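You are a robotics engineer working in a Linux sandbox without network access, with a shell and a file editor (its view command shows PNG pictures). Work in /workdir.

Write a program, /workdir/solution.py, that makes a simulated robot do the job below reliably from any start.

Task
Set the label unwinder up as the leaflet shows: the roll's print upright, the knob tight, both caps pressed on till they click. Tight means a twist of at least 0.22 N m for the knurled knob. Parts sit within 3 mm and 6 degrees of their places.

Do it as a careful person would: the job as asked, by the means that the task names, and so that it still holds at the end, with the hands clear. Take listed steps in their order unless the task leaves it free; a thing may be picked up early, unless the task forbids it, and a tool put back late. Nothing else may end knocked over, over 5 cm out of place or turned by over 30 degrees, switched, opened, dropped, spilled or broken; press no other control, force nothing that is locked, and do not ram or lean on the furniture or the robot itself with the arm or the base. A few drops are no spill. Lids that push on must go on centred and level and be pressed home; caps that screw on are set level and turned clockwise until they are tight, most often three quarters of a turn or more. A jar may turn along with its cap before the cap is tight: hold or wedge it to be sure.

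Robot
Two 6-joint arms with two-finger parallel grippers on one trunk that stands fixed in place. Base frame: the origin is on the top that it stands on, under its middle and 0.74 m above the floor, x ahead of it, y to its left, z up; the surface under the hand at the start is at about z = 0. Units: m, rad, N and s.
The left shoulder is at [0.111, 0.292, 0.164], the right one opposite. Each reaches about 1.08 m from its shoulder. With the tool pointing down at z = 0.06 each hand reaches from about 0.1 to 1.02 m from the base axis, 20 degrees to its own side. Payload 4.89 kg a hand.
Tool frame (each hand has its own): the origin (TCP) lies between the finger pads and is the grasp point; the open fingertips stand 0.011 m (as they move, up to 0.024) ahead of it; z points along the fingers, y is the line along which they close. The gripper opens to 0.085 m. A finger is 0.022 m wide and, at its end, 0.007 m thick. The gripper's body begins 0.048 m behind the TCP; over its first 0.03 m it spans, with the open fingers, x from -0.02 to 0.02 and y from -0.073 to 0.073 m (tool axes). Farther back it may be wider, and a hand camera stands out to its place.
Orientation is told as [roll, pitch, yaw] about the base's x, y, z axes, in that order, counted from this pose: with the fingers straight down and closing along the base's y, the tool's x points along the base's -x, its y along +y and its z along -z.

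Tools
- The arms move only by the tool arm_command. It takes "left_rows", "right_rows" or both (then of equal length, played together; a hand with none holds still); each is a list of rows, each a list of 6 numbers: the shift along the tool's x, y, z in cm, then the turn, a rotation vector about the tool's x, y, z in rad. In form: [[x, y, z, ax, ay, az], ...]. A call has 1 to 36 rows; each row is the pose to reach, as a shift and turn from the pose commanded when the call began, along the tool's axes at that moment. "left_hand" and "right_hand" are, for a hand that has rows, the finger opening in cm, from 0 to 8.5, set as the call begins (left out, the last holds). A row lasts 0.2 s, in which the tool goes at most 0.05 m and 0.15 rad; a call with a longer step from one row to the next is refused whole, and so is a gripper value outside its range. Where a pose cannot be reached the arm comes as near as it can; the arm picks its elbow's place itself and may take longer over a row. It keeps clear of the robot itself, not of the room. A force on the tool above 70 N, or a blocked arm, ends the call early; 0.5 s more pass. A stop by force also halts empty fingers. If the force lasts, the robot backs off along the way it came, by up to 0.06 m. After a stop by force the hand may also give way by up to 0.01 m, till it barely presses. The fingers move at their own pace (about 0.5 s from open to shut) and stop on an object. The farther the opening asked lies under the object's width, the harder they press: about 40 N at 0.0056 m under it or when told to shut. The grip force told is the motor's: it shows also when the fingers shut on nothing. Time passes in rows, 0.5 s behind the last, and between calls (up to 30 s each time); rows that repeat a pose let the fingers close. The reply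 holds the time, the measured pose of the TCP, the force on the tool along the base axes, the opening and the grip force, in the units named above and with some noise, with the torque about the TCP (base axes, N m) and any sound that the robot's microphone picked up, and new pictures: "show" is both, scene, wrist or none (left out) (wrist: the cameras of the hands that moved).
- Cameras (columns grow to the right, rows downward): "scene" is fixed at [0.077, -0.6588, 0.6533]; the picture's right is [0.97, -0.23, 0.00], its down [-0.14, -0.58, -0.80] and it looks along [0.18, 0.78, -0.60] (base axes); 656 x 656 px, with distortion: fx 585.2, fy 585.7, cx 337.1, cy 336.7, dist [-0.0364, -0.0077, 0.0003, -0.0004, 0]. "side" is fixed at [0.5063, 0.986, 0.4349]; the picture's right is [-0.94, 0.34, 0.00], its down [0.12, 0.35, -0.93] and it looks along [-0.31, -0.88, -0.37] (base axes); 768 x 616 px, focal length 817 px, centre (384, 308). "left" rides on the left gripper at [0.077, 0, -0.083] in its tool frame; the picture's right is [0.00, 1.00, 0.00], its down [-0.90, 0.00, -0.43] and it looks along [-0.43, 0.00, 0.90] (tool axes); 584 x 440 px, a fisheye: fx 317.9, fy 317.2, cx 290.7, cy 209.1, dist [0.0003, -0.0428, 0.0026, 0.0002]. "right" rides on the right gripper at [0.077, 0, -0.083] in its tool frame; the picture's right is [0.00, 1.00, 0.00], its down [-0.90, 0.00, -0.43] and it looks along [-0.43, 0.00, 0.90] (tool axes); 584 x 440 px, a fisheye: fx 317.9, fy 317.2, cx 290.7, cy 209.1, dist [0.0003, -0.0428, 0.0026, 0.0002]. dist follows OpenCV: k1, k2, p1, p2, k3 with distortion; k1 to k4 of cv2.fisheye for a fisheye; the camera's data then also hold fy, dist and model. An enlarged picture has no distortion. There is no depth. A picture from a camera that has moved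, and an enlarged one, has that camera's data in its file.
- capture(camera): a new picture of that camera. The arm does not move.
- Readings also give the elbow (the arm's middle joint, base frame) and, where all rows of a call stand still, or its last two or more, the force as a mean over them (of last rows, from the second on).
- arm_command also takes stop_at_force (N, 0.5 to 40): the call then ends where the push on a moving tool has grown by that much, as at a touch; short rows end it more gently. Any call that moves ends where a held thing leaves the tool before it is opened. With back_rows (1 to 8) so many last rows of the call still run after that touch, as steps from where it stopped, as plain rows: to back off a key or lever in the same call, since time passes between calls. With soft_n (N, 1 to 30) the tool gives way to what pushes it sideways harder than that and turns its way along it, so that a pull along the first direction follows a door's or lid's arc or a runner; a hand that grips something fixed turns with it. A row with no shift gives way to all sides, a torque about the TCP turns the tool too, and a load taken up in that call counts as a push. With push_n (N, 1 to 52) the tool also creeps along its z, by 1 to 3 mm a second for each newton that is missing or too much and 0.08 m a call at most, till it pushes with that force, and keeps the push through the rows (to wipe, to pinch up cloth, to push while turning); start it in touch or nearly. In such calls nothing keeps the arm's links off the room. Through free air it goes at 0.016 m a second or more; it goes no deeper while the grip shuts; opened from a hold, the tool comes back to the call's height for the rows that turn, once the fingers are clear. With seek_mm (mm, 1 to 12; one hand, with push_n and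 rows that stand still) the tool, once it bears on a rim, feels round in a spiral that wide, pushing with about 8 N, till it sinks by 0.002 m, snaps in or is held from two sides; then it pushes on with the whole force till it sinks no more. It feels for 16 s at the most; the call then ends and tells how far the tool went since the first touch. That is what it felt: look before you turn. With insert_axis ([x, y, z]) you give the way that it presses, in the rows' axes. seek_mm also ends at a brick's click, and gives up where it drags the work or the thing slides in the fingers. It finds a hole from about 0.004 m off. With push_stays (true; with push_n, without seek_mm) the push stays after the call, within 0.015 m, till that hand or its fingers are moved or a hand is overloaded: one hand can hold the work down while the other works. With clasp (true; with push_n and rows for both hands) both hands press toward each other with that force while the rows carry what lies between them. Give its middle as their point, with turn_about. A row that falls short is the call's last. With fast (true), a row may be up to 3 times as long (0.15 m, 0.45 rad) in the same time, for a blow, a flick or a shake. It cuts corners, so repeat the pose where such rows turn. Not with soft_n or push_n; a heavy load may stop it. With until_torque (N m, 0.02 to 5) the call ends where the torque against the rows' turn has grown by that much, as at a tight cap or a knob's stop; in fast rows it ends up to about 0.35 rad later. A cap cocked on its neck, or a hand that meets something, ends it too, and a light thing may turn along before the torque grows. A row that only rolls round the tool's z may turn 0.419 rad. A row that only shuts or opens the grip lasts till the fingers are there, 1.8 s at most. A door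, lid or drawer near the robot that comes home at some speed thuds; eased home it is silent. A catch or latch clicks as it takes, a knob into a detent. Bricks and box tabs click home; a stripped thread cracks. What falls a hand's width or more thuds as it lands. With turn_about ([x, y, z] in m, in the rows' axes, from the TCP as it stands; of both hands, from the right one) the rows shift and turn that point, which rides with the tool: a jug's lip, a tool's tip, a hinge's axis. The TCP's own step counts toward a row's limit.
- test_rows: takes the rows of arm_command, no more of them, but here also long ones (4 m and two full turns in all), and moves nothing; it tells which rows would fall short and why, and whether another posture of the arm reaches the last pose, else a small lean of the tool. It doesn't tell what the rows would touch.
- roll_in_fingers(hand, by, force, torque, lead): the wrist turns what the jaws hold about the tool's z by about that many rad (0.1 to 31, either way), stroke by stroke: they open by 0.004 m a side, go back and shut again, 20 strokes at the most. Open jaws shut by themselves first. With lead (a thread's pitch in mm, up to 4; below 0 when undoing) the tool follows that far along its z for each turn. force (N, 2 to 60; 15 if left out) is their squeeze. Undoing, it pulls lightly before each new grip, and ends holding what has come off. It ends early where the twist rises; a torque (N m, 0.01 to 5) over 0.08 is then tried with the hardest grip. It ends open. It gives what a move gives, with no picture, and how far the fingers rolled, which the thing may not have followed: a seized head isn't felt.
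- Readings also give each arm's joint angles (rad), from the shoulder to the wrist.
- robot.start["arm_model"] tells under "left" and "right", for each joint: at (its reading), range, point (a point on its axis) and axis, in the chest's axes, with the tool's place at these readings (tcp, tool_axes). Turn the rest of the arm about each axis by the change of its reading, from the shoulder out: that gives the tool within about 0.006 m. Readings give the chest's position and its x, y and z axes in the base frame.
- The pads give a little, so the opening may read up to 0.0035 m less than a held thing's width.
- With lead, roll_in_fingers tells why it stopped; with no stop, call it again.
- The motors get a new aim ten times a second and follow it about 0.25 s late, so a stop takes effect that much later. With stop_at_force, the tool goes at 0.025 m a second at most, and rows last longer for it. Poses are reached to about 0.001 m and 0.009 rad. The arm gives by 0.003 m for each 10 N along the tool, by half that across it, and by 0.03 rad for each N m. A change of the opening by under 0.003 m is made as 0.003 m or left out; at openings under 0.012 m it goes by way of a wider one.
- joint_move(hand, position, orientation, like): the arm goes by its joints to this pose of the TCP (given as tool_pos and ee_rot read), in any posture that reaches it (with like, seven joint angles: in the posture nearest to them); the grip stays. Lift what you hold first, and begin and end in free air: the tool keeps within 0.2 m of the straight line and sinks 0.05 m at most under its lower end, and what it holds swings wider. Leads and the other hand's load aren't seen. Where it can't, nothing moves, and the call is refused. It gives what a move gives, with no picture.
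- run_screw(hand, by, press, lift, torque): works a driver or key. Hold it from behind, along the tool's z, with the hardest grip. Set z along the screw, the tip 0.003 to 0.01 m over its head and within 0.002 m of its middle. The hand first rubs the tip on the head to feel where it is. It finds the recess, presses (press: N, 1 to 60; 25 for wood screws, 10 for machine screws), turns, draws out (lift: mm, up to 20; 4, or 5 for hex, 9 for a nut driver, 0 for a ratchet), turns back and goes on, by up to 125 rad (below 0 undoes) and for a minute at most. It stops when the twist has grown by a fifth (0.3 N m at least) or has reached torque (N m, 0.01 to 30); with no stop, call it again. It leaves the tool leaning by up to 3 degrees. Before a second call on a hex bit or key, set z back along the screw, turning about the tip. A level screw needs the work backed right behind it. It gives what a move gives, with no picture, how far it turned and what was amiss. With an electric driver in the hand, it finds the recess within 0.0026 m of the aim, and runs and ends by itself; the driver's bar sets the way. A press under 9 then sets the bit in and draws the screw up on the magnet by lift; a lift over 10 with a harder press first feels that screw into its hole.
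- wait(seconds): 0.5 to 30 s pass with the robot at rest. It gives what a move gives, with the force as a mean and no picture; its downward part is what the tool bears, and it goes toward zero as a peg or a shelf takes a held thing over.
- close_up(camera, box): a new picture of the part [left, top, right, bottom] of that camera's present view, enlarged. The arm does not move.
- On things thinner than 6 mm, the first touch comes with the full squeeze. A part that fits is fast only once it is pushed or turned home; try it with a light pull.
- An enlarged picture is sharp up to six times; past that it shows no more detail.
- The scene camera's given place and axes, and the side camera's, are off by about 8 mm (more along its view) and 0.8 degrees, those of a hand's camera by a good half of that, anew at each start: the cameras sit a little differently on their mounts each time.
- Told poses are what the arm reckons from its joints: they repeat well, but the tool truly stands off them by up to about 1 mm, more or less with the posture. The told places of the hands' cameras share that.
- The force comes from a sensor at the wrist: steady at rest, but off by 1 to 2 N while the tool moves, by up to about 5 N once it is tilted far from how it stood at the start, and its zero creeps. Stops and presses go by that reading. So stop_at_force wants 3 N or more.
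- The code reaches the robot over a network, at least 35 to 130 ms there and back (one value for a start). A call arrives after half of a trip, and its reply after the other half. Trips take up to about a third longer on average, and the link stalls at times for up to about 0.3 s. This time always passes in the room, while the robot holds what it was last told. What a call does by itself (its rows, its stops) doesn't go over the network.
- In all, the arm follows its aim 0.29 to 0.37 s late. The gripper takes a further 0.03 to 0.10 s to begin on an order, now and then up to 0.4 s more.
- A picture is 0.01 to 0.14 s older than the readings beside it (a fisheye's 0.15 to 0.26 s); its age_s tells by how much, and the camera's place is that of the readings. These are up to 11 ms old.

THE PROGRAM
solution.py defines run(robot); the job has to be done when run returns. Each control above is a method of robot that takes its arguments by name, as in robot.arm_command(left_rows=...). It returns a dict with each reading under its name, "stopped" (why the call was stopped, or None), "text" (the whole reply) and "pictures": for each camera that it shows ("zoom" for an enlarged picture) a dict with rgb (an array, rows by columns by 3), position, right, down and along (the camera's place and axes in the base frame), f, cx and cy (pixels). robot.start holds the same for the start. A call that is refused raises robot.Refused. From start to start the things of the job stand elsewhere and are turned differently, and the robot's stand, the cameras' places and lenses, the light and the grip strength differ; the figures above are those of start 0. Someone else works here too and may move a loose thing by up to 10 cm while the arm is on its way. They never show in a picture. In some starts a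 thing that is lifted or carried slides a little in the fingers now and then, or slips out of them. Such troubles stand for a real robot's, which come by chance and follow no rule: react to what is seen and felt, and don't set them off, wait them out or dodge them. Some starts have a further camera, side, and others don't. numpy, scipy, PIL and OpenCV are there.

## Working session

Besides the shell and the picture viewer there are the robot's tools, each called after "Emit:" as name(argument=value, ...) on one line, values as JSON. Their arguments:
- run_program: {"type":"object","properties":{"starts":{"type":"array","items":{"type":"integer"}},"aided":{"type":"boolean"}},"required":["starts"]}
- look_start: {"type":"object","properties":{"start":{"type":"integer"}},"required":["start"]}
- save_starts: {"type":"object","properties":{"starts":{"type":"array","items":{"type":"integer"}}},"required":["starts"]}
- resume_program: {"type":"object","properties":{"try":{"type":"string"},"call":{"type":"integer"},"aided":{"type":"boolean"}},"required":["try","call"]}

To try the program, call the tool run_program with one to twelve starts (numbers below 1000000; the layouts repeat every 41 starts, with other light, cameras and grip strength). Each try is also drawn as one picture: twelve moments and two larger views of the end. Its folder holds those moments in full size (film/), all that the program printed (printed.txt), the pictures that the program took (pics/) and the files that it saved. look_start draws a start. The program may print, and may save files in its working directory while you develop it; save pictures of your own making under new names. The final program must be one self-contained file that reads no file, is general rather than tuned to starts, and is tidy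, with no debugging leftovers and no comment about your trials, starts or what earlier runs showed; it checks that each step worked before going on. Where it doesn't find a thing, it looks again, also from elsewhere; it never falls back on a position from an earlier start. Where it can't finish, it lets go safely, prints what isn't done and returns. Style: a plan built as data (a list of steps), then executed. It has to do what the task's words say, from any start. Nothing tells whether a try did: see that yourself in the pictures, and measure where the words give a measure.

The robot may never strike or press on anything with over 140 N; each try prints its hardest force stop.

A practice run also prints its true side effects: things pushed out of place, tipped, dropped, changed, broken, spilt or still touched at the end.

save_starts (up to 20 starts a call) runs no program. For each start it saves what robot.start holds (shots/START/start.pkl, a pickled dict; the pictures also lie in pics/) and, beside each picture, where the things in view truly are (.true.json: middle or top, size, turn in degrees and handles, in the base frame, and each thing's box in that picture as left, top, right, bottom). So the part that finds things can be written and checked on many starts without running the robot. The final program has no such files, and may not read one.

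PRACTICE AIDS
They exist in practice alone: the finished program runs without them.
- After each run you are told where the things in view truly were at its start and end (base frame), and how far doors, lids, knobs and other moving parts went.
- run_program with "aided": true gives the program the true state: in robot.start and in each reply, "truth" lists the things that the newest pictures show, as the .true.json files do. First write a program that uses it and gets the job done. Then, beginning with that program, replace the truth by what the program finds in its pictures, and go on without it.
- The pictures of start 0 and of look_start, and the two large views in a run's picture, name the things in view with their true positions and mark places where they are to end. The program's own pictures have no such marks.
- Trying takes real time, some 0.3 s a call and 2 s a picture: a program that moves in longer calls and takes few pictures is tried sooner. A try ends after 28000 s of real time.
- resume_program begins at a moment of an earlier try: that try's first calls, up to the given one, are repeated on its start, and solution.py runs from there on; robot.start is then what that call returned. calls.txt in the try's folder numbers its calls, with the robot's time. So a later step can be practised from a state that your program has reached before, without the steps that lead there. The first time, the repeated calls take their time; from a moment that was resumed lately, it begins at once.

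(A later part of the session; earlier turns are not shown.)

```bash
cd /workdir/dev; cat src/16_find.py src/20_kin.py
```

```text
# ---------------------------------------------------------------- finding things

HUES = {"orange": (41, 14, 0.35), "red": (0, 16, 0.3), "green": (143, 22, 0.28), "blue": (221, 14, 0.38),
        "leaf": (100, 30, 0.3)}


def table_tone(view):
    """The middling colour of the picture's upper half, which is mostly bare table."""
    return np.median(view.rgb[:len(view.rgb) // 2].reshape(-1, 3), axis=0)


def coloured(rgb, tone, name):
    """Which pixels have that colour, given the table's tone in the picture."""
    hue, saturation, value = np.moveaxis(cv2.cvtColor((rgb / tone).astype(np.float32), cv2.COLOR_RGB2HSV), -1, 0)
    if name in HUES:
        middle, spread, least = HUES[name]
        return (np.abs((hue - middle + 180) % 360 - 180) < spread) & (saturation > least) & (value > 0.2)
    if name == "white":
        return (saturation < 0.22) & (value > 0.7)
    if name == "black":
        return (saturation < 0.33) & (value < 0.9)
    brightest = cv2.dilate(value, np.ones((13, 13), np.uint8))
    return (value < 0.8 * brightest) | (value < 0.5)


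class Flat:
    """A picture laid onto the level plane at height z, round the place under its camera."""

    def __init__(self, view, z, step):
        reach = 1.15 * (view.position[2] - z)
        low = np.maximum(view.position[:2] - reach, [-0.09, -2])
        high = np.minimum(view.position[:2] + reach, [0.72, 2])
        self.grid = np.stack([*np.meshgrid(*[np.arange(a, b, step) for a, b in zip(low, high)], indexing="ij")], -1)
        pixels = view.project(np.dstack([self.grid, np.full(self.grid.shape[:2], z)]))
        self.step, self.tone = step, table_tone(view)
        self.seen = view.shows(pixels) & (norm(self.grid - view.position[:2]) < reach)
        self.rgb = view.sample(pixels)
        roots = cv2.GaussianBlur(np.sqrt(self.rgb + 8), (0, 0), 0.6)
        along_x, along_y = np.gradient(roots, axis=(0, 1))
        strength = ((along_x ** 2 + along_y ** 2).sum(-1) + 0.03) / np.maximum(self.seen, 1e-9)
        self.edges = [((along_x ** 2 - along_y ** 2).sum(-1) / strength).astype(np.float32),
                      (2 * (along_x * along_y).sum(-1) / strength).astype(np.float32)]

    def gather(self, image, points, weights=1.0):
        """The weighted mean of the image over a pattern of points, wherever the pattern is put."""
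        half = int(np.abs(points[:, :2]).max() / self.step) + 1
        kernel = np.zeros((2 * half + 1, 2 * half + 1), np.float32)
        np.add.at(kernel, tuple((np.round(points[:, :2] / self.step).astype(int) + half).T), weights / len(points))
        return cv2.filter2D(image, -1, kernel, borderType=cv2.BORDER_CONSTANT)

    def matches(self, rims, patches, yaws, least):
        """Places (score, x, y, yaw) where both the rims and the coloured patches show."""
        masks = [(coloured(self.rgb, self.tone, name) & self.seen).astype(np.float32) for name, _ in patches]
        scores = []
        for yaw in yaws:
            turn = turn_z(yaw).T
            doubled = 2 * (np.arctan2(rims[:, 4], rims[:, 3]) + yaw)
            score = -sum(self.gather(image, rims[:, :3] @ turn, part(doubled))
                         for image, part in zip(self.edges, (np.cos, np.sin)))
            for mask, (_, points) in zip(masks, patches):
                score *= self.gather(mask, points[:, :3] @ turn) ** 2
            scores.append(score)
        best, which = np.max(scores, 0), np.argmax(scores, 0)
        peaks = np.argwhere((best > least) & (best == maximum_filter(best, int(0.03 / self.step))))
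        return sorted(((best[i, j], *self.grid[i, j], yaws[which[i, j]]) for i, j in peaks), reverse=True)[:8]


def find_plate(views):
    """The base plate's rough placing, or None."""
    rims = rectangle(*2 * PLATE_SPAN)
    best = (0.35, None)
    for view in views:
        flat = Flat(view, PLATE_TOP, 0.004)
        for _, x, y, yaw in flat.matches(rims, [("black", 0.85 * rims)], np.arange(0, np.pi, 0.05), 0.3)[:2]:
            for half_turn in (0, np.pi):
                place, _, met = fit(PLATE, [view], placing(x, y, 0, wrap(yaw + half_turn)),
                                    [0.01, 0.01, 0.005, 0, 0, 0.05], [0.006, 0.004, 0.003, 0.002])
                best = max(best, (met, place * [1, 1, 0, 0, 0, 1]), key=lambda entry: entry[0])
    return best[1]


def find_leaflet(views):
    """The placing of the middle of the leaflet's foot edge, or None."""
    best = (0.6, None)
    for view in views:
        red = coloured(view.rgb, table_tone(view), "red").astype(np.uint8)
        _, _, sizes, middles = cv2.connectedComponentsWithStats(red)
        for pixel in middles[(sizes[:, 4] > 30) & (sizes[:, 4] < 2000)]:
            ray = view.rays(pixel)
            knob = view.position + ray * (LEAFLET_KNOB[2] - view.position[2]) / min(ray[2], -0.01)
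            if not 0.35 < knob[0] < 0.75 or ray[2] > -0.6:
                continue
            for yaw in np.arange(-0.4, 0.41, 0.1):
                start = placing(*(knob - turn_z(yaw) @ LEAFLET_KNOB)[:2], 0, yaw)
                place, _, met = fit(LEAFLET, [view], start, [0.01, 0.01, 0.006, 0, 0, 0.1], [0.008, 0.005, 0.003])
                best = max(best, (met, place * [1, 1, 0, 0, 0, 1]), key=lambda entry: entry[0])
    return best[1]


def sightings(view, pattern, foot=0.0):
    """Places (score, x, y, yaw) where the picture seems to show the pattern."""
    step = pattern.coarse * (0.0015 if view.position[2] > 0.3 else 0.001)
    yaws = np.arange(0, pattern.turns + 0.01, pattern.coarse * 0.08)
    return Flat(view, foot + pattern.level, step).matches(pattern.rims, pattern.patches, yaws, 0.15)


def likeliest(entries, least):
    """Of sightings in several pictures, those that stand for different places, the likeliest first."""
    groups = []
    for entry in sorted(entries, reverse=True):
        group = next((group for group in groups if norm(np.subtract(group[0], entry)[1:3]) < 0.018), None)
        if group:
            group.append(entry)
        elif entry[0] > least:
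            groups.append([entry])
    return [group[0] for group in sorted(groups, key=lambda group: -sum(entry[0] for entry in group[:3]))]


def print_reversed(views, place):
    """Whether the roll's green band shows at its upper end in that placing; it belongs at its foot."""
    lead = 0.0
    for view, (z, sign) in itertools.product(views, ((0.005, -1), (ROLL.height - 0.005, 1))):
        points = ring(ROLL.radius, z)[:, :3]
        eye = (view.position - place[:3]) @ placing_axes(place)
        pixels = view.project(placed(place, points))
        red, green, blue = view.sample(pixels).T
        lead += sign * np.sum((green > 1.2 * np.maximum(red, blue)) & view.shows(pixels) & ROLL.shape.in_sight(points, eye))
    return lead > 0


def fit_fallen(kind, views, point):
    """Fits a part that may lie any way near that point of its support: its placing and the share of edges met."""
    tilts = np.arange(0, kind.most_askew + 0.9 if kind.flanged else max([0.4, *kind.rests]) + 0.01, np.pi / 8)
    starts = [kind.resting(point + kind.foot * UP, tilt, yaw)
              for tilt in tilts for yaw in (YAWS[:1] if kind.round and np.sin(tilt) < 0.1 else YAWS)]
    freedom = [0.01, 0.01, 0.006, 0.2, 0.2, 0.2]
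    reaches = [0.014, 0.01] * kind.flanged + [0.007, 0.005, 0.003, 0.002]
    fits = sorted((fit(kind.shape, views, start, freedom, reaches) for start in starts), key=lambda entry: -entry[2])
    fits = [fit(kind.shape, views, place, freedom, [0.003, 0.002, 0.001, 0.0007, 0.0005]) for place, _, _ in fits[:12]]
    place, _, met = max(fits, key=lambda entry: entry[2])
    if kind is ROLL and print_reversed(views, place):
        place = kind.turned(place, UPSIDE_DOWN)
    return place, met


# ---------------------------------------------------------------- the arms' shape
# A pose is [x, y, z, yaw, lean]: the closing line stays level, and the fingers
# lean about it, toward the hand camera's side when lean is positive.

UPPER_ARM, FOREARM, WRIST_SIDE, WRIST_LINK, TOOL_LENGTH = 0.425, 0.392, 0.134, 0.1, 0.242
ELBOW_RANGE, ROLL_LIMIT = (0.2, 2.84), 2.95
CAMERA_PLACE = np.array([0.077, 0.0, -0.083])
FULL_OPEN = 0.085


def hand_axes(pose):
    """The base's axes turned by the pose's lean and yaw."""
    pose = np.asarray(pose, float)
    ahead, side = heading(pose[..., 3]), heading(pose[..., 3] + np.pi / 2)
    cos, sin = np.cos(pose[..., 4:5]), np.sin(pose[..., 4:5])
    return np.stack([cos * ahead - sin * UP, side, cos * UP + sin * ahead], -1)


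def tool_axes(pose):
    return hand_axes(pose) * [-1, 1, -1]


def shifted(pose, shift):
    return pose + [*shift, 0, 0]


def backed_off(pose, distance):
    """The pose drawn back along its fingers."""
    return shifted(pose, distance * hand_axes(pose)[:, 2])


def fingertip(opening):
    """How far the fingertips stand ahead of the TCP."""
    return 0.024 - 0.06 * (1 - np.sqrt(1 - ((opening / 2 - 0.0045) / 0.06) ** 2))


def rod(start, end, radius, count):
    """A row of balls [x, y, z, radius] from start to end."""
    share = np.linspace(0, 1, count)[:, None]
    start, end = np.asarray(start, float)[..., None, :], np.asarray(end, float)[..., None, :]
    centres = start + share * (end - start)
    return np.concatenate([centres, np.full(centres.shape[:-1] + (1,), radius)], -1)


def hand_balls(opening):
    """The gripper and its camera as balls in the tool frame."""
    half, tip = opening / 2, fingertip(opening)
    finger = np.array([[0, half + 0.003, tip - 0.011, 0.011], [0, half + 0.009, tip - 0.028, 0.014],
                       [0, half + 0.014, tip - 0.046, 0.018], [0, 0.35 * half + 0.036, -0.066, 0.023]])
    body = [[0, 0, -0.087, 0.039], [0, 0, -0.12, 0.042], [0, 0, -0.155, 0.042],
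            [-0.05, 0, -0.102, 0.026], [0.055, 0, -0.11, 0.016], [0.084, 0, -0.098, 0.026]]
    return np.vstack([finger, finger * [1, -1, 1, 1], body])


def hand_solids(opening):
    """The corners of the solids of the gripper that its own camera sees, in the tool frame."""
    half, tip = max(opening / 2, 0.0035), fingertip(opening)
    pad = list(itertools.product((-0.012, 0.012), (half - 0.0005, half + 0.009), (tip - 0.04, tip + 0.001)))
    link = [*itertools.product((-0.02, 0.02), (half + 0.003, half + 0.024), (tip - 0.036,)),
            *itertools.product((-0.02, 0.02), (0.7 * half + 0.003, 0.35 * half + 0.058), (-0.06,))]
    palm = list(itertools.product((-0.02, 0.02), (-0.04, 0.04), (-0.07, -0.054)))
    return [np.array(solid) * [1, side, 1] for solid in (pad, link, palm) for side in (-1, 1)]


def place_balls(balls, poses):
    """Balls given in the tool frame, in the base frame at each pose."""
    centres = poses[:, None, :3] + np.einsum("nij,kj->nki", tool_axes(poses), balls[:, :3])
    return np.concatenate([centres, np.broadcast_to(balls[:, 3:], centres.shape[:2] + (1,))], -1)


def ball_gap(first, second):
    """The least gap between two sets of balls, for each pose."""
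    apart = norm(first[..., :, None, :3] - second[..., None, :, :3])
    return (apart - first[..., :, None, 3] - second[..., None, :, 3]).min((-1, -2))


TRUNK = np.vstack([rod([0, 0, 0.02], [0, 0, 0.06], 0.042, 3),
                   rod([-0.08, -0.012, 0.092], [0.056, -0.012, 0.092], 0.02, 8),
                   rod([-0.08, 0.012, 0.092], [0.056, 0.012, 0.092], 0.02, 8),
                   rod([0, 0, 0.1], [-0.17, 0, 0.8], 0.028, 20),
                   rod([-0.15, 0, 0.8], [0, 0, 0.8], 0.12, 3)])


def arm_shape(shoulder, poses):
    """Elbow-up posture at each pose: (reached, balls near the shoulder, balls near the wrist)."""
    side = -np.sign(shoulder[1])
    axes = tool_axes(poses)
    along = axes[..., 2]
    wrist = poses[:, :3] - TOOL_LENGTH * along
    to_wrist = wrist - shoulder
    out_squared = norm(to_wrist[:, :2]) ** 2 - WRIST_SIDE ** 2
    out = np.sqrt(np.maximum(out_squared, 1e-6))
    swing = np.arctan2(to_wrist[:, 1], to_wrist[:, 0]) - side * np.arctan2(WRIST_SIDE, out)
    ahead, across = heading(swing), side * heading(swing + np.pi / 2)
    link = unit(side * np.cross(along, across))
    forearm_end = wrist - WRIST_LINK * link - WRIST_SIDE * across
    reach, rise = ((forearm_end - shoulder) * ahead).sum(1), forearm_end[:, 2] - shoulder[2]
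    cos_bend = (reach ** 2 + rise ** 2 - UPPER_ARM ** 2 - FOREARM ** 2) / (2 * UPPER_ARM * FOREARM)
    bend = np.arccos(np.clip(cos_bend, -1, 1))
    lift = np.arctan2(reach, rise) - np.arctan2(FOREARM * np.sin(bend), UPPER_ARM + FOREARM * np.cos(bend))
    elbow = shoulder + UPPER_ARM * (np.sin(lift)[:, None] * ahead + np.cos(lift)[:, None] * UP)
    roll = np.arctan2((axes[..., 1] * link).sum(1), -(axes[..., 0] * link).sum(1))
    roll += 2 * np.pi * np.round((swing - poses[:, 3] - roll) / (2 * np.pi))
    reached = ((out_squared > 0.003) & (bend > ELBOW_RANGE[0]) & (bend < ELBOW_RANGE[1])
               & (np.abs(roll) < ROLL_LIMIT) & (np.abs(swing) < 2.93) & (lift > -1.5))
    column = shoulder + 0 * ahead
    near = np.concatenate([
        rod(column * [1, 1, 0], column * [1, 1, 0.1], 0.078, 2),
        rod(column * [1, 1, 0.4], column + 0.01 * UP, 0.064, 4),
        rod(column + 0.05 * across, column + 0.155 * across, 0.064, 4),
        rod(column + 0.138 * across, elbow + 0.138 * across, 0.055, 11),
        rod(elbow + 0.155 * across, elbow + 0.01 * across, 0.064, 4)], 1)
    far = np.concatenate([
        rod(elbow + 0.007 * across, forearm_end + 0.007 * across, 0.047, 11),
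        rod(forearm_end - 0.02 * across, forearm_end + 0.09 * across, 0.046, 4),
        rod(wrist - 0.125 * link, wrist - 0.04 * link, 0.046, 3),
        rod(wrist - 0.025 * along, wrist + 0.06 * along, 0.046, 3)], 1)
    return reached, near, far
```

```bash
cd /workdir/dev; cat src/30_arm.py src/40_scene.py
```

```text
# ---------------------------------------------------------------- moving

TRAVEL_FLOOR = 0.08         # hand and load travel this far above the table, over any loose part
OWN_MARGIN = 0.018          # the robot keeps an arm this far from its own links
BENCH_HALF_WIDTH = 0.52     # the job's parts lie within this of the base plate, in y
NEXT_STATION = 0.34         # this far past the base plate's middle, only the fingers may come low
NO_LOAD = np.zeros((0, 4))


class Room:
    """What the arms have to keep clear of."""

    def __init__(self):
        self.posts = {}         # name -> upright cylinders [x, y, radius, height]
        self.leaflet = None     # the placing of the middle of its foot edge
        self.plate = None       # the base plate's placing

    def add(self, name, place, body):
        """Notes a thing by the cylinders [x, y, radius, top] of its body."""
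        self.posts.setdefault(name, []).extend([*placed(place, [x, y, 0])[:2], radius, place[2] + top]
                                               for x, y, radius, top in body)

    def mark(self, name, place, body):
        """Notes a thing anew; with no place it is gone."""
        self.posts[name] = []
        if place is not None:
            self.add(name, place, body)

    def leaflet_gap(self, points):
        if self.leaflet is None:
            return np.minimum(np.maximum(0.42 - points[..., 0], points[..., 2] - LEAFLET_HEIGHT), 0.9)
        local = (points - self.leaflet[:3]) @ placing_axes(self.leaflet)
        face = local @ [-np.cos(LEAFLET_LEAN), 0, np.sin(LEAFLET_LEAN)]
        front = np.maximum(face, np.maximum(local[..., 2] - LEAFLET_HEIGHT, -local[..., 0]))
        side = np.abs(local[..., 1]) - LEAFLET_WIDTH / 2 - 0.01
        return np.where((front > 0) & (side > 0), np.hypot(front, side), np.maximum(front, side))

    def plate_gap(self, points):
        if self.plate is None:
            return np.ones(points.shape[:-1])
        local = (points - self.plate[:3]) @ placing_axes(self.plate)
        beyond = np.concatenate([np.abs(local[..., :2]) - PLATE_SPAN, local[..., 2:] - PLATE_TOP], -1)
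        return norm(np.maximum(beyond, 0)) + np.minimum(beyond.max(-1), 0)

    def gap(self, balls, ignore=()):
        """The least gap between the balls and the room, for each pose."""
        centres = balls[..., :3]
        gap = np.min([self.leaflet_gap(centres), self.plate_gap(centres), 0.74 - centres[..., 0]], 0)
        if self.plate is not None:
            next_door = ((centres - self.plate[:3]) @ heading(self.plate[5]) > NEXT_STATION) & (balls[..., 3] > 0.024)
            gap = np.where(next_door, np.minimum(gap, centres[..., 2] - 0.06), gap)
        posts = [post for name, rows in self.posts.items() if name not in ignore for post in rows]
        if posts:
            posts = np.array(posts)
            beside = norm(centres[..., None, :2] - posts[:, :2]) - posts[:, 2]
            above = centres[..., None, 2] - posts[:, 3]
            gap = np.minimum(gap, np.where((beside > 0) & (above > 0), np.hypot(beside, above),
                                           np.maximum(beside, above)).min(-1))
        return (gap - balls[..., 3]).min(-1)


def straight(start, end, count=12):
    return np.linspace(start, end, count)


class Rig:
    """The robot, its newest readings and the room round it."""

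    def __init__(self, robot):
        self.robot, self.reply, self.room = robot, robot.start, Room()
        self.sounds = []
        self.arms = self.right, self.left = Arm(self, "right"), Arm(self, "left")
        self.left.other, self.right.other = self.right, self.left

    def call(self, tool, **arguments):
        try:
            reply = getattr(self.robot, tool)(**arguments)
        except self.robot.Refused as refusal:
            raise Trouble(f"{tool} was refused: {refusal}") from refusal
        if "left_tool_pos" in reply:
            self.reply = reply
        self.sounds += str(reply.get("heard", "")).replace(",", " ").split()
        return reply


class Arm:
    """One arm with its gripper and camera."""

    def __init__(self, rig, name):
        start = rig.robot.start
        self.rig, self.name, self.other = rig, name, None
        self.shoulder = np.add(start["arm_model"][name]["point"][0], start["chest position"])
        self.side = -np.sign(self.shoulder[1])
        self.lens = {key: value for key, value in start["pictures"][name].items() if key != "rgb"}
        self.picture_size = np.array(start["pictures"][name]["rgb"].shape[1::-1])
        self.lens_axes = self.axes.T @ View(self.lens).axes
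        self.mount, self.plate = np.zeros(6), None      # the base plate as this arm reckons it
        self.hold = None
        self.rest = np.array([*(self.shoulder + 0.27 * heading(-2.15 * self.side))[:2], 0.68, -2.0 * self.side, 0])

    def read(self, key):
        return np.array(self.rig.reply[f"{self.name}_{key}"], float)

    @property
    def axes(self):
        return Rotation.from_euler("xyz", self.read("ee_rot")).as_matrix() * [-1, 1, -1]

    @property
    def pose(self):
        axes, joints = self.axes, self.read("joint angles")
        yaw = np.arctan2(-axes[0, 1], axes[1, 1])
        by_joints = self.side * (joints[0] - joints[6])
        lean = np.arctan2(-axes[:, 2] @ heading(yaw), -axes[2, 2])
        return np.array([*self.read("tool_pos"), by_joints + wrap(yaw - by_joints), lean])

    @property
    def opening(self):
        return float(self.read("width"))

    @property
    def load(self):
        return self.hold.balls if self.hold else NO_LOAD

    def bearing(self, point):
        return np.arctan2(point[1] - self.shoulder[1], point[0] - self.shoulder[0])

    def easy_yaw(self, point):
        """The yaw at that point which has the wrist in the middle of its range."""
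        return self.bearing(point) - 0.35 * self.side

    def pose_at(self, point, yaw, lean=0.0):
        """The pose with that yaw which the wrist can turn to."""
        return np.array([*point, self.easy_yaw(point) + wrap(yaw - self.easy_yaw(point)), lean])

    def balls(self, pose):
        _, near, far = arm_shape(self.shoulder, pose[None])
        return np.vstack([near[0], far[0], place_balls(hand_balls(FULL_OPEN), pose[None])[0]])

    def clearance(self, poses, opening=FULL_OPEN, load=NO_LOAD, ignore=(), floor=None, alone=False):
        """The least gap to the robot itself and to the room at each pose; -1 where out of reach."""
        poses = np.atleast_2d(poses)
        reached, near, far = arm_shape(self.shoulder, poses)
        hand = place_balls(np.vstack([hand_balls(opening), load]), poses)
        moving = np.concatenate([near[:, 6:], far, hand], 1)
        others = np.vstack([TRUNK, self.other.balls(self.other.rest if alone else self.other.pose)])
        gaps = [ball_gap(moving, others), ball_gap(np.concatenate([far[:, 9:], hand], 1), near) - OWN_MARGIN,
                self.rig.room.gap(moving, ignore),
                np.where(moving[..., 3] > 0.015, moving[..., 2] - moving[..., 3], 1).min(1)]     # all but fingertips
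        if floor is not None:
            gaps.append((hand[..., 2] - hand[..., 3]).min(1) - floor + 0.02)
        return np.where(reached, np.min(gaps, 0), -1.0)

    def arc(self, start, end):
        """Poses from start to end, swinging round the arm's own column."""
        ends = np.array([start, end])
        offset = ends[:, :2] - self.shoulder[:2]
        ends[:, 0], ends[:, 1] = np.arctan2(offset[:, 1], offset[:, 0]), norm(offset)
        poses = straight(*ends, 4 + int(40 * norm(end[:3] - start[:3]) + 8 * norm(end[3:] - start[3:])))
        poses[:, :2] = self.shoulder[:2] + poses[:, 1:2] * heading(poses[:, 0])[:, :2]
        return poses

    def routes(self, goal, floor):
        """Clear paths to the goal, the plain ones first."""
        start, opening = self.pose, self.opening

        def gaps(poses):
            return self.clearance(poses, opening, self.load, floor=floor)

        wanted = min(0.012, gaps([start, goal]).min() - 0.002)
        rng = np.random.default_rng(0)
        for trial in range(250):
            spread = min(trial / 40, 1.5) * np.array([0.12, 0.12, 0.12, 0.6, 0.1])
            shares = [[], [0.5], [0.0, 1.0], [0.3, 0.7]][1 + trial % 3 if trial else 0]
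            stops = [start + share * (goal - start) + rng.normal(size=5) * spread for share in shares]
            for stop in stops:
                stop[2] = max(stop[2], start[2], goal[2])
            stops = [start, *stops, goal]
            if gaps(stops).min() >= wanted:
                path = np.vstack([self.arc(a, b) for a, b in zip(stops, stops[1:])])
                if gaps(path).min() >= wanted:
                    yield path

    def rows(self, poses):
        here, axes = self.read("tool_pos"), self.axes
        turns = Rotation.from_matrix(axes.T @ tool_axes(poses)).as_rotvec()
        for before, turn in zip(turns, turns[1:]):
            if norm(turn - before) > np.pi:         # past half a turn
                turn -= 2 * np.pi * unit(turn)
        return np.hstack([(poses[:, :3] - here) @ axes * 100, turns]).tolist()

    def reaches(self, path, onward=()):
        """Asks the robot whether it can follow the path and go on to further poses."""
        picks = np.linspace(0, len(path) - 1, min(len(path), 33)).round().astype(int)
        reply = self.rig.call("test_rows", **{f"{self.name}_rows": self.rows(np.array([*path[picks], *onward]))})
        return "fall short" not in reply["text"]

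    def command(self, poses, opening=None, **options):
        if opening is not None:
            options[f"{self.name}_hand"] = 100 * float(np.clip(opening, 0, FULL_OPEN))
        return self.rig.call("arm_command", **{f"{self.name}_rows": self.rows(np.array(poses))}, **options)

    def follow(self, path, step=0.035):
        """Moves along the path through free air, gently at both ends."""
        moves = np.diff(path, axis=0)
        effort = np.r_[0, np.cumsum(np.maximum(norm(moves[:, :3]) / step, norm(moves[:, 3:]) / 0.12) + 1e-9)]
        count = int(effort[-1]) + 3
        speed = np.minimum(1, np.minimum(np.arange(count) + 0.7, count - 0.3 - np.arange(count)) / 2)
        marks = np.cumsum(speed) / speed.sum() * effort[-1]
        poses = np.array([np.interp(marks, effort, column) for column in path.T]).T
        for part in np.array_split(poses, 1 + len(poses) // 25):
            stopped = self.command([*part, part[-1]])["stopped"]
            if stopped:
                raise Trouble(f"the {self.name} arm was stopped on its way: {stopped}")
        if norm(self.pose[:3] - path[-1, :3]) > 0.015:
            raise Trouble(f"the {self.name} arm fell short of its pose")

    def probe(self, goal, force):
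        """Moves slowly and straight to the goal; tells whether it met that force on the way."""
        count = min(int(norm(goal[:3] - self.pose[:3]) / 0.005) + 1, 35)
        return bool(self.command([*straight(self.pose, goal, count + 1)[1:], goal], stop_at_force=force)["stopped"])

    def move(self, *stops):
        self.follow(np.array([self.pose, *stops]), step=0.025)

    def travel(self, goal, floor, onward=()):
        if self.clearance(goal, self.opening, self.load)[0] > -0.005:
            for path in itertools.islice(self.routes(goal, floor), 5):
                if self.reaches(path, onward):
                    self.follow(path)
                    return
        raise NoWay(f"the {self.name} arm finds no clear way")

    def go(self, goal, floor=TRAVEL_FLOOR, onward=()):
        """Travels to the goal by a clear route, if the poses onward from it are in reach too."""
        self.other.retire()
        self.travel(goal, floor, onward)

    def visit(self, point, yaw):
        """Goes to a free pose with that yaw, at the point or near it; tells whether there was one."""
        outward = heading(self.bearing(point))
        poses = np.array([self.pose_at(point + shift * outward, yaw)
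                          for shift in (0, 0.03, -0.03, 0.06, -0.06, -0.09, -0.12)])
        for pose in poses[self.clearance(poses, alone=True) > 0.012][:2]:
            with contextlib.suppress(NoWay):
                self.go(pose)
                return True
        return False

    @property
    def resting(self):
        return norm(self.pose[:3] - self.rest[:3]) < 0.03

    def retire(self):
        """Folds the arm up beside its column, where it is in nobody's way."""
        if self.resting:
            return
        bearing = -self.side * max(-self.side * self.bearing(self.pose), -0.3)
        self.travel(self.pose_at([*(self.shoulder + 0.32 * heading(bearing))[:2], 0.5], bearing), TRAVEL_FLOOR)
        self.travel(self.rest, 0.4)

    def grip(self, opening):
        self.command([self.pose] * 2, opening)

    def viewpoint(self, pose):
        """The camera as it would stand at that pose."""
        axes = tool_axes(pose)
        right, down, along = (axes @ self.lens_axes).T
        return View({**self.lens, "position": pose[:3] + axes @ CAMERA_PLACE, "right": right, "down": down,
                     "along": along}, self.mount)

    def view_of(self, picture):
        view = View(picture, self.mount)
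        for corners in hand_solids(self.opening):
            view.blot(self.read("tool_pos") + corners @ self.axes.T)
        return view

    def snap(self):
        return self.view_of(self.rig.call("capture", camera=self.name)["pictures"][self.name])

    def look(self, shape, place, margin):
        """An enlarged picture of the part of the view that holds the shape, with that margin (m)."""
        camera = self.viewpoint(self.pose)
        eye = (camera.position - place[:3]) @ placing_axes(place)
        pixels = camera.project(placed(place, shape.edges(eye)[:, :3]))
        margin *= self.lens["f"] / norm(place[:3] - camera.position)
        low = np.clip(pixels.min(0) - margin, 0, self.picture_size - 30)
        high = np.clip(pixels.max(0) + margin, low + 30, self.picture_size)
        reply = self.rig.call("close_up", camera=self.name, box=[int(v) for v in (*low, *high)])
        return self.view_of(reply["pictures"]["zoom"])


# ---------------------------------------------------------------- knowing where things are

SURVEY_HEIGHT = 0.39
SURVEY = {"right": [(0.33, -0.2, 0, 0), (0.4, -0.18, 0, 0.42), (0.4, 0.05, 0, 0.42), (0.33, 0.05, 0, 0),
                    (0.33, 0.28, 0, 0), (0.25, 0.22, 1.3, 0.1)],
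          "left": [(0.33, 0.2, 0, 0), (0.36, 0.47, 0, 0), (0.42, 0.45, 0, 0.42), (0.4, 0.7, 0, 0.42),
                   (0.33, 0.72, 0, 0)]}       # x, y, yaw and lean of poses that between them show the table
SURVEY_SHIFTS = [(0, 0, 0), (0.03, 0.1, 0.02), (-0.03, -0.1, 0.02)]     # for a first look and for further ones


@dataclass(eq=False)
class Part:
    name: str
    kind: Kind
    place: np.ndarray = None    # where it is loose on the bench; None while it is held, fitted or lost
    last_at: np.ndarray = None  # the point of the table where it was last known to be
    loose: bool = True
    disturbed: bool = False     # it may no longer stand as it was laid out


class Scene:
    """The base plate and the parts, as last seen."""

    def __init__(self, rig, parts):
        self.rig, self.room, self.parts = rig, rig.room, parts

    @property
    def plate(self):
        return self.room.plate

    @property
    def arms(self):
        """The arms whose cameras are calibrated, the one at work first."""
        return sorted((arm for arm in self.rig.arms if arm.plate is not None), key=lambda arm: arm.resting)

    def overview(self, shift):
        """Pictures of the whole table, each with the arm that took it."""
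        pictures = []
        for arm in sorted(self.rig.arms, key=lambda arm: arm.resting):
            for x, y, yaw, lean in SURVEY[arm.name]:
                with contextlib.suppress(NoWay):
                    arm.go(shifted(np.array([x, y, SURVEY_HEIGHT, yaw, lean]), shift), floor=SURVEY_HEIGHT - 0.1)
                    pictures.append((arm, arm.snap()))
        return pictures

    def survey(self):
        """Finds the leaflet, the base plate and the parts, and calibrates both cameras."""
        pictures = []
        for shift in SURVEY_SHIFTS:
            pictures += self.overview(shift)
            views = [view for _, view in pictures]
            self.room.leaflet, plate = find_leaflet(views), find_plate(views)
            if self.room.leaflet is not None and plate is not None:
                break
        print("SURVEY", len(views), self.room.leaflet, plate)  #DBG
        self.mark_plate(plate)
        for arm in self.rig.arms[::-1]:
            self.calibrate(arm)
        if not self.arms:
            raise Trouble("no camera shows the base plate clearly")
        self.update([view.remount(arm.mount) for arm, view in pictures])

    def mark_plate(self, plate):
        if plate is None:
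            raise Trouble("the base plate is not to be seen")
        self.room.plate = plate
        self.room.mark(SPINDLE, plate, [(*SPINDLE, 0.007, SPINDLE_TOP), (*SPINDLE, 0.014, COLLAR_TOP)])
        self.room.mark(SLOT, plate, [(SLOT[0], y, 0.012, SLOT_TOP) for y in np.linspace(-0.028, 0.028, 5)])
        for pin in (WHITE_PIN, BLUE_PIN):
            self.room.mark(pin, plate, [(*pin, 0.005, PIN_TOP), (*pin, 0.008, COLLAR_TOP)])

    def calibrate(self, arm):
        """Looks at the base plate from several sides, to fit it and the camera's mount together."""
        views = []
        for along, height, turn in ((-0.09, 0.17, -2.1), (0.09, 0.16, -0.7), (-0.07, 0.22, 0.7), (0.09, 0.17, 2.1)):
            point = placed(self.plate, [along, 0, height])
            if arm.visit(point, arm.easy_yaw(point) + turn):
                views.append(arm.look(PLATE, self.plate, 0.005))
        plate, mount = self.plate, arm.mount
        for shape, reaches in ((Shape(boxes=PLATE.boxes[:1]), [0.03, 0.02, 0.012, 0.008, 0.005, 0.003]),
                               (PLATE, [0.003, 0.002, 0.001, 0.0007, 0.0005])):
            plate, mount, met = fit(shape, views, plate, [0.02, 0.02, 0, 0, 0, 0.03], reaches,
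                                    mount, [0.006, 0.006, 0.008, 0.01, 0.01, 0.01])
        print("CAL", arm.name, len(views), plate[[0,1,5]], mount, round(met,2))  #DBG
        if len(views) > 1 and met > 0.35:
            arm.mount, arm.plate = mount, plate
            self.mark_plate(plate)

    def put(self, part, place):
        kind, part.place = part.kind, place
        if place is not None:
            part.last_at = kind.middle(place)[:2]
        if place is not None and abs(place[4]) > 0.5:
            body = [(0, 0, max(kind.radius, kind.height / 2), kind.heights(place).max())]
            self.room.mark(part.name, placing(*part.last_at), body)
        else:
            self.room.mark(part.name, place, kind.body)
            if place is not None and kind.foot:
                self.room.mark("stand", place, STAND)

    def off_bench(self, point):
        """Whether that point of the table is beyond the job's bench, or under the leaflet or the robot."""
        columns = [(arm.shoulder[:2], 0.085) for arm in self.rig.arms] + [((0, 0), 0.045)]
        return (abs(point[1] - self.plate[1]) > BENCH_HALF_WIDTH or self.room.leaflet_gap(np.r_[point, 0.02]) < 0
                or any(norm(point - middle) < radius for middle, radius in columns))

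    def taken(self, point, kind):
        """Whether such a part cannot stand at that point of the table."""
        larger = [part for part in self.parts
                  if part.place is not None and part.kind.radius > kind.radius and part.kind.round]
        return (self.off_bench(point) or self.room.plate_gap(np.r_[point, 0]) < 0
                or any(norm(point - part.place[:2]) < part.kind.radius + 0.005 for part in larger))

    def update(self, views):
        """Moves the standing parts to where the views show them; gives the parts that were seen."""
        seen, standing = [], [part for part in self.parts if part.loose and not part.disturbed]
        for kind in sorted({part.kind: None for part in standing}, key=lambda kind: (not kind.round, -kind.radius)):
            parts = [part for part in standing if part.kind is kind]
            entries = likeliest([entry for view in views for entry in sightings(view, kind.standing, kind.foot)], 0.5)
            entries = [entry for entry in entries if not self.taken(np.array(entry[1:3]), kind)]
            pairs = [(0 if part.place is None else norm(entry[1:3] - part.place[:2]), rank, part)
                     for rank, entry in enumerate(entries) for part in parts]
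            used = set()
            for way, rank, part in sorted(pairs, key=lambda pair: pair[0] + 0.03 * pair[1] + 0.1 * (pair[2].place is None)):
                score, x, y, yaw = entries[rank]
                furthest = 0.15 if score > 0.7 else 0.012       # only a clear sighting moves a part
                if way < furthest and rank not in used and part not in seen:
                    used.add(rank)
                    seen.append(part)
                    self.put(part, placing(x, y, kind.foot, yaw))
        return seen

    def support(self, point):
        """The height of what a part lies on at that point: a fitted flange, the base plate or the table."""
        flanges = [top for *middle, radius, top in self.room.posts[SPINDLE]
                   if radius > ROLL.radius and norm(np.subtract(point, middle)) < radius]
        return max(flanges, default=PLATE_TOP if self.room.plate_gap(np.r_[point, 0]) < 0 else 0)

    def traces(self, views, kind):
        """Points where the views show something like such a part, standing or lying, apart from what is known."""
        entries, flange = [], self.support(placed(self.plate, [*SPINDLE, 0])[:2])
        for view in views:
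            entries += [entry for pattern in (kind.standing, *kind.lying) for entry in sightings(view, pattern, flange)
                        if self.support(entry[1:3]) == flange]
            for name, posts in self.room.posts.items():
                for x, y, radius, top in posts if name != "stand" else []:
                    view.blot(np.vstack([ring(radius, z, 12, (x, y))[:, :3] for z in (0, top)]))
            entries += sightings(view, kind.standing, kind.foot)
            entries += [entry for pattern in kind.lying for entry in sightings(view, pattern)]
        print("   traces", np.round(likeliest(entries, 0.2)[:5], 3).tolist())  #DBG
        return [np.r_[x, y] for _, x, y, _ in likeliest(entries, 0.2) if not self.off_bench(np.r_[x, y])]

    def look_down(self, point, height, turns=(0, 1, -1, 2, -2)):
        """Brings a camera about that high over the point, with one of these turns of the wrist; gives its arm, or None."""
        for arm, turn in itertools.product(self.arms, turns):
            yaw = arm.easy_yaw(point) + turn
            if arm.visit(np.r_[point, height] + CAMERA_PLACE[0] * heading(yaw) + CAMERA_PLACE[2] * UP, yaw):
                return arm
        return None

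    def study(self, part, point):
        """Looks closely from several sides at what lies at the point; tells whether it is the part, and notes how."""
        arm = self.look_down(point, 0.24 + self.support(point))
        near = [trace for trace in self.traces([arm.snap()], part.kind) if norm(trace - point) < 0.04] if arm else []
        if not near:
            return False
        point = np.r_[near[0], self.support(near[0])]
        views = [arm.look(part.kind.shape, placing(*point), 0.035)]
        for yaw in arm.easy_yaw(point) + np.array([0, 2.1, -2.1, 1.05, -1.05]):
            if len(views) < 4 and arm.visit(point - 0.05 * heading(yaw) + 0.14 * UP, yaw):
                views.append(arm.look(part.kind.shape, placing(*point), 0.035))
        fits = [(*fit_fallen(kind, views, point), kind) for kind in (part.kind, part.kind.fallen) if kind]
        place, met, kind = max(fits, key=lambda entry: entry[1])
        print("   STUDY", part.name, len(views), kind.middle(place), place[3:], round(met, 2))  #DBG
        if met > 0.45:
            part.kind = kind
            self.put(part, kind.settled(place, point[2]))
        return met > 0.45

    def outlooks(self, point):
        """Sets of pictures, taken as they are asked for: of the table round the point, then of the whole table."""
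        arms = (self.look_down(point, 0.36, turns) for turns in ((0, 0.5, -0.5), (2.1, 1.5), (-2.1, -1.5)))
        yield [arm.snap() for arm in arms if arm]
        for shift in SURVEY_SHIFTS[:2]:
            yield [view for _, view in self.overview(shift)]

    def locate(self, part):
        """Finds a part that has fallen or gone: round the point where it was last, or else anywhere on the bench."""
        part.disturbed = True
        for views in self.outlooks(self.plate[:2] if part.last_at is None else part.last_at):
            self.update(views)
            if any(self.study(part, trace) for trace in self.traces(views, part.kind)[:3]):
                return
        raise Trouble(f"the {part.name} is not to be seen")
```

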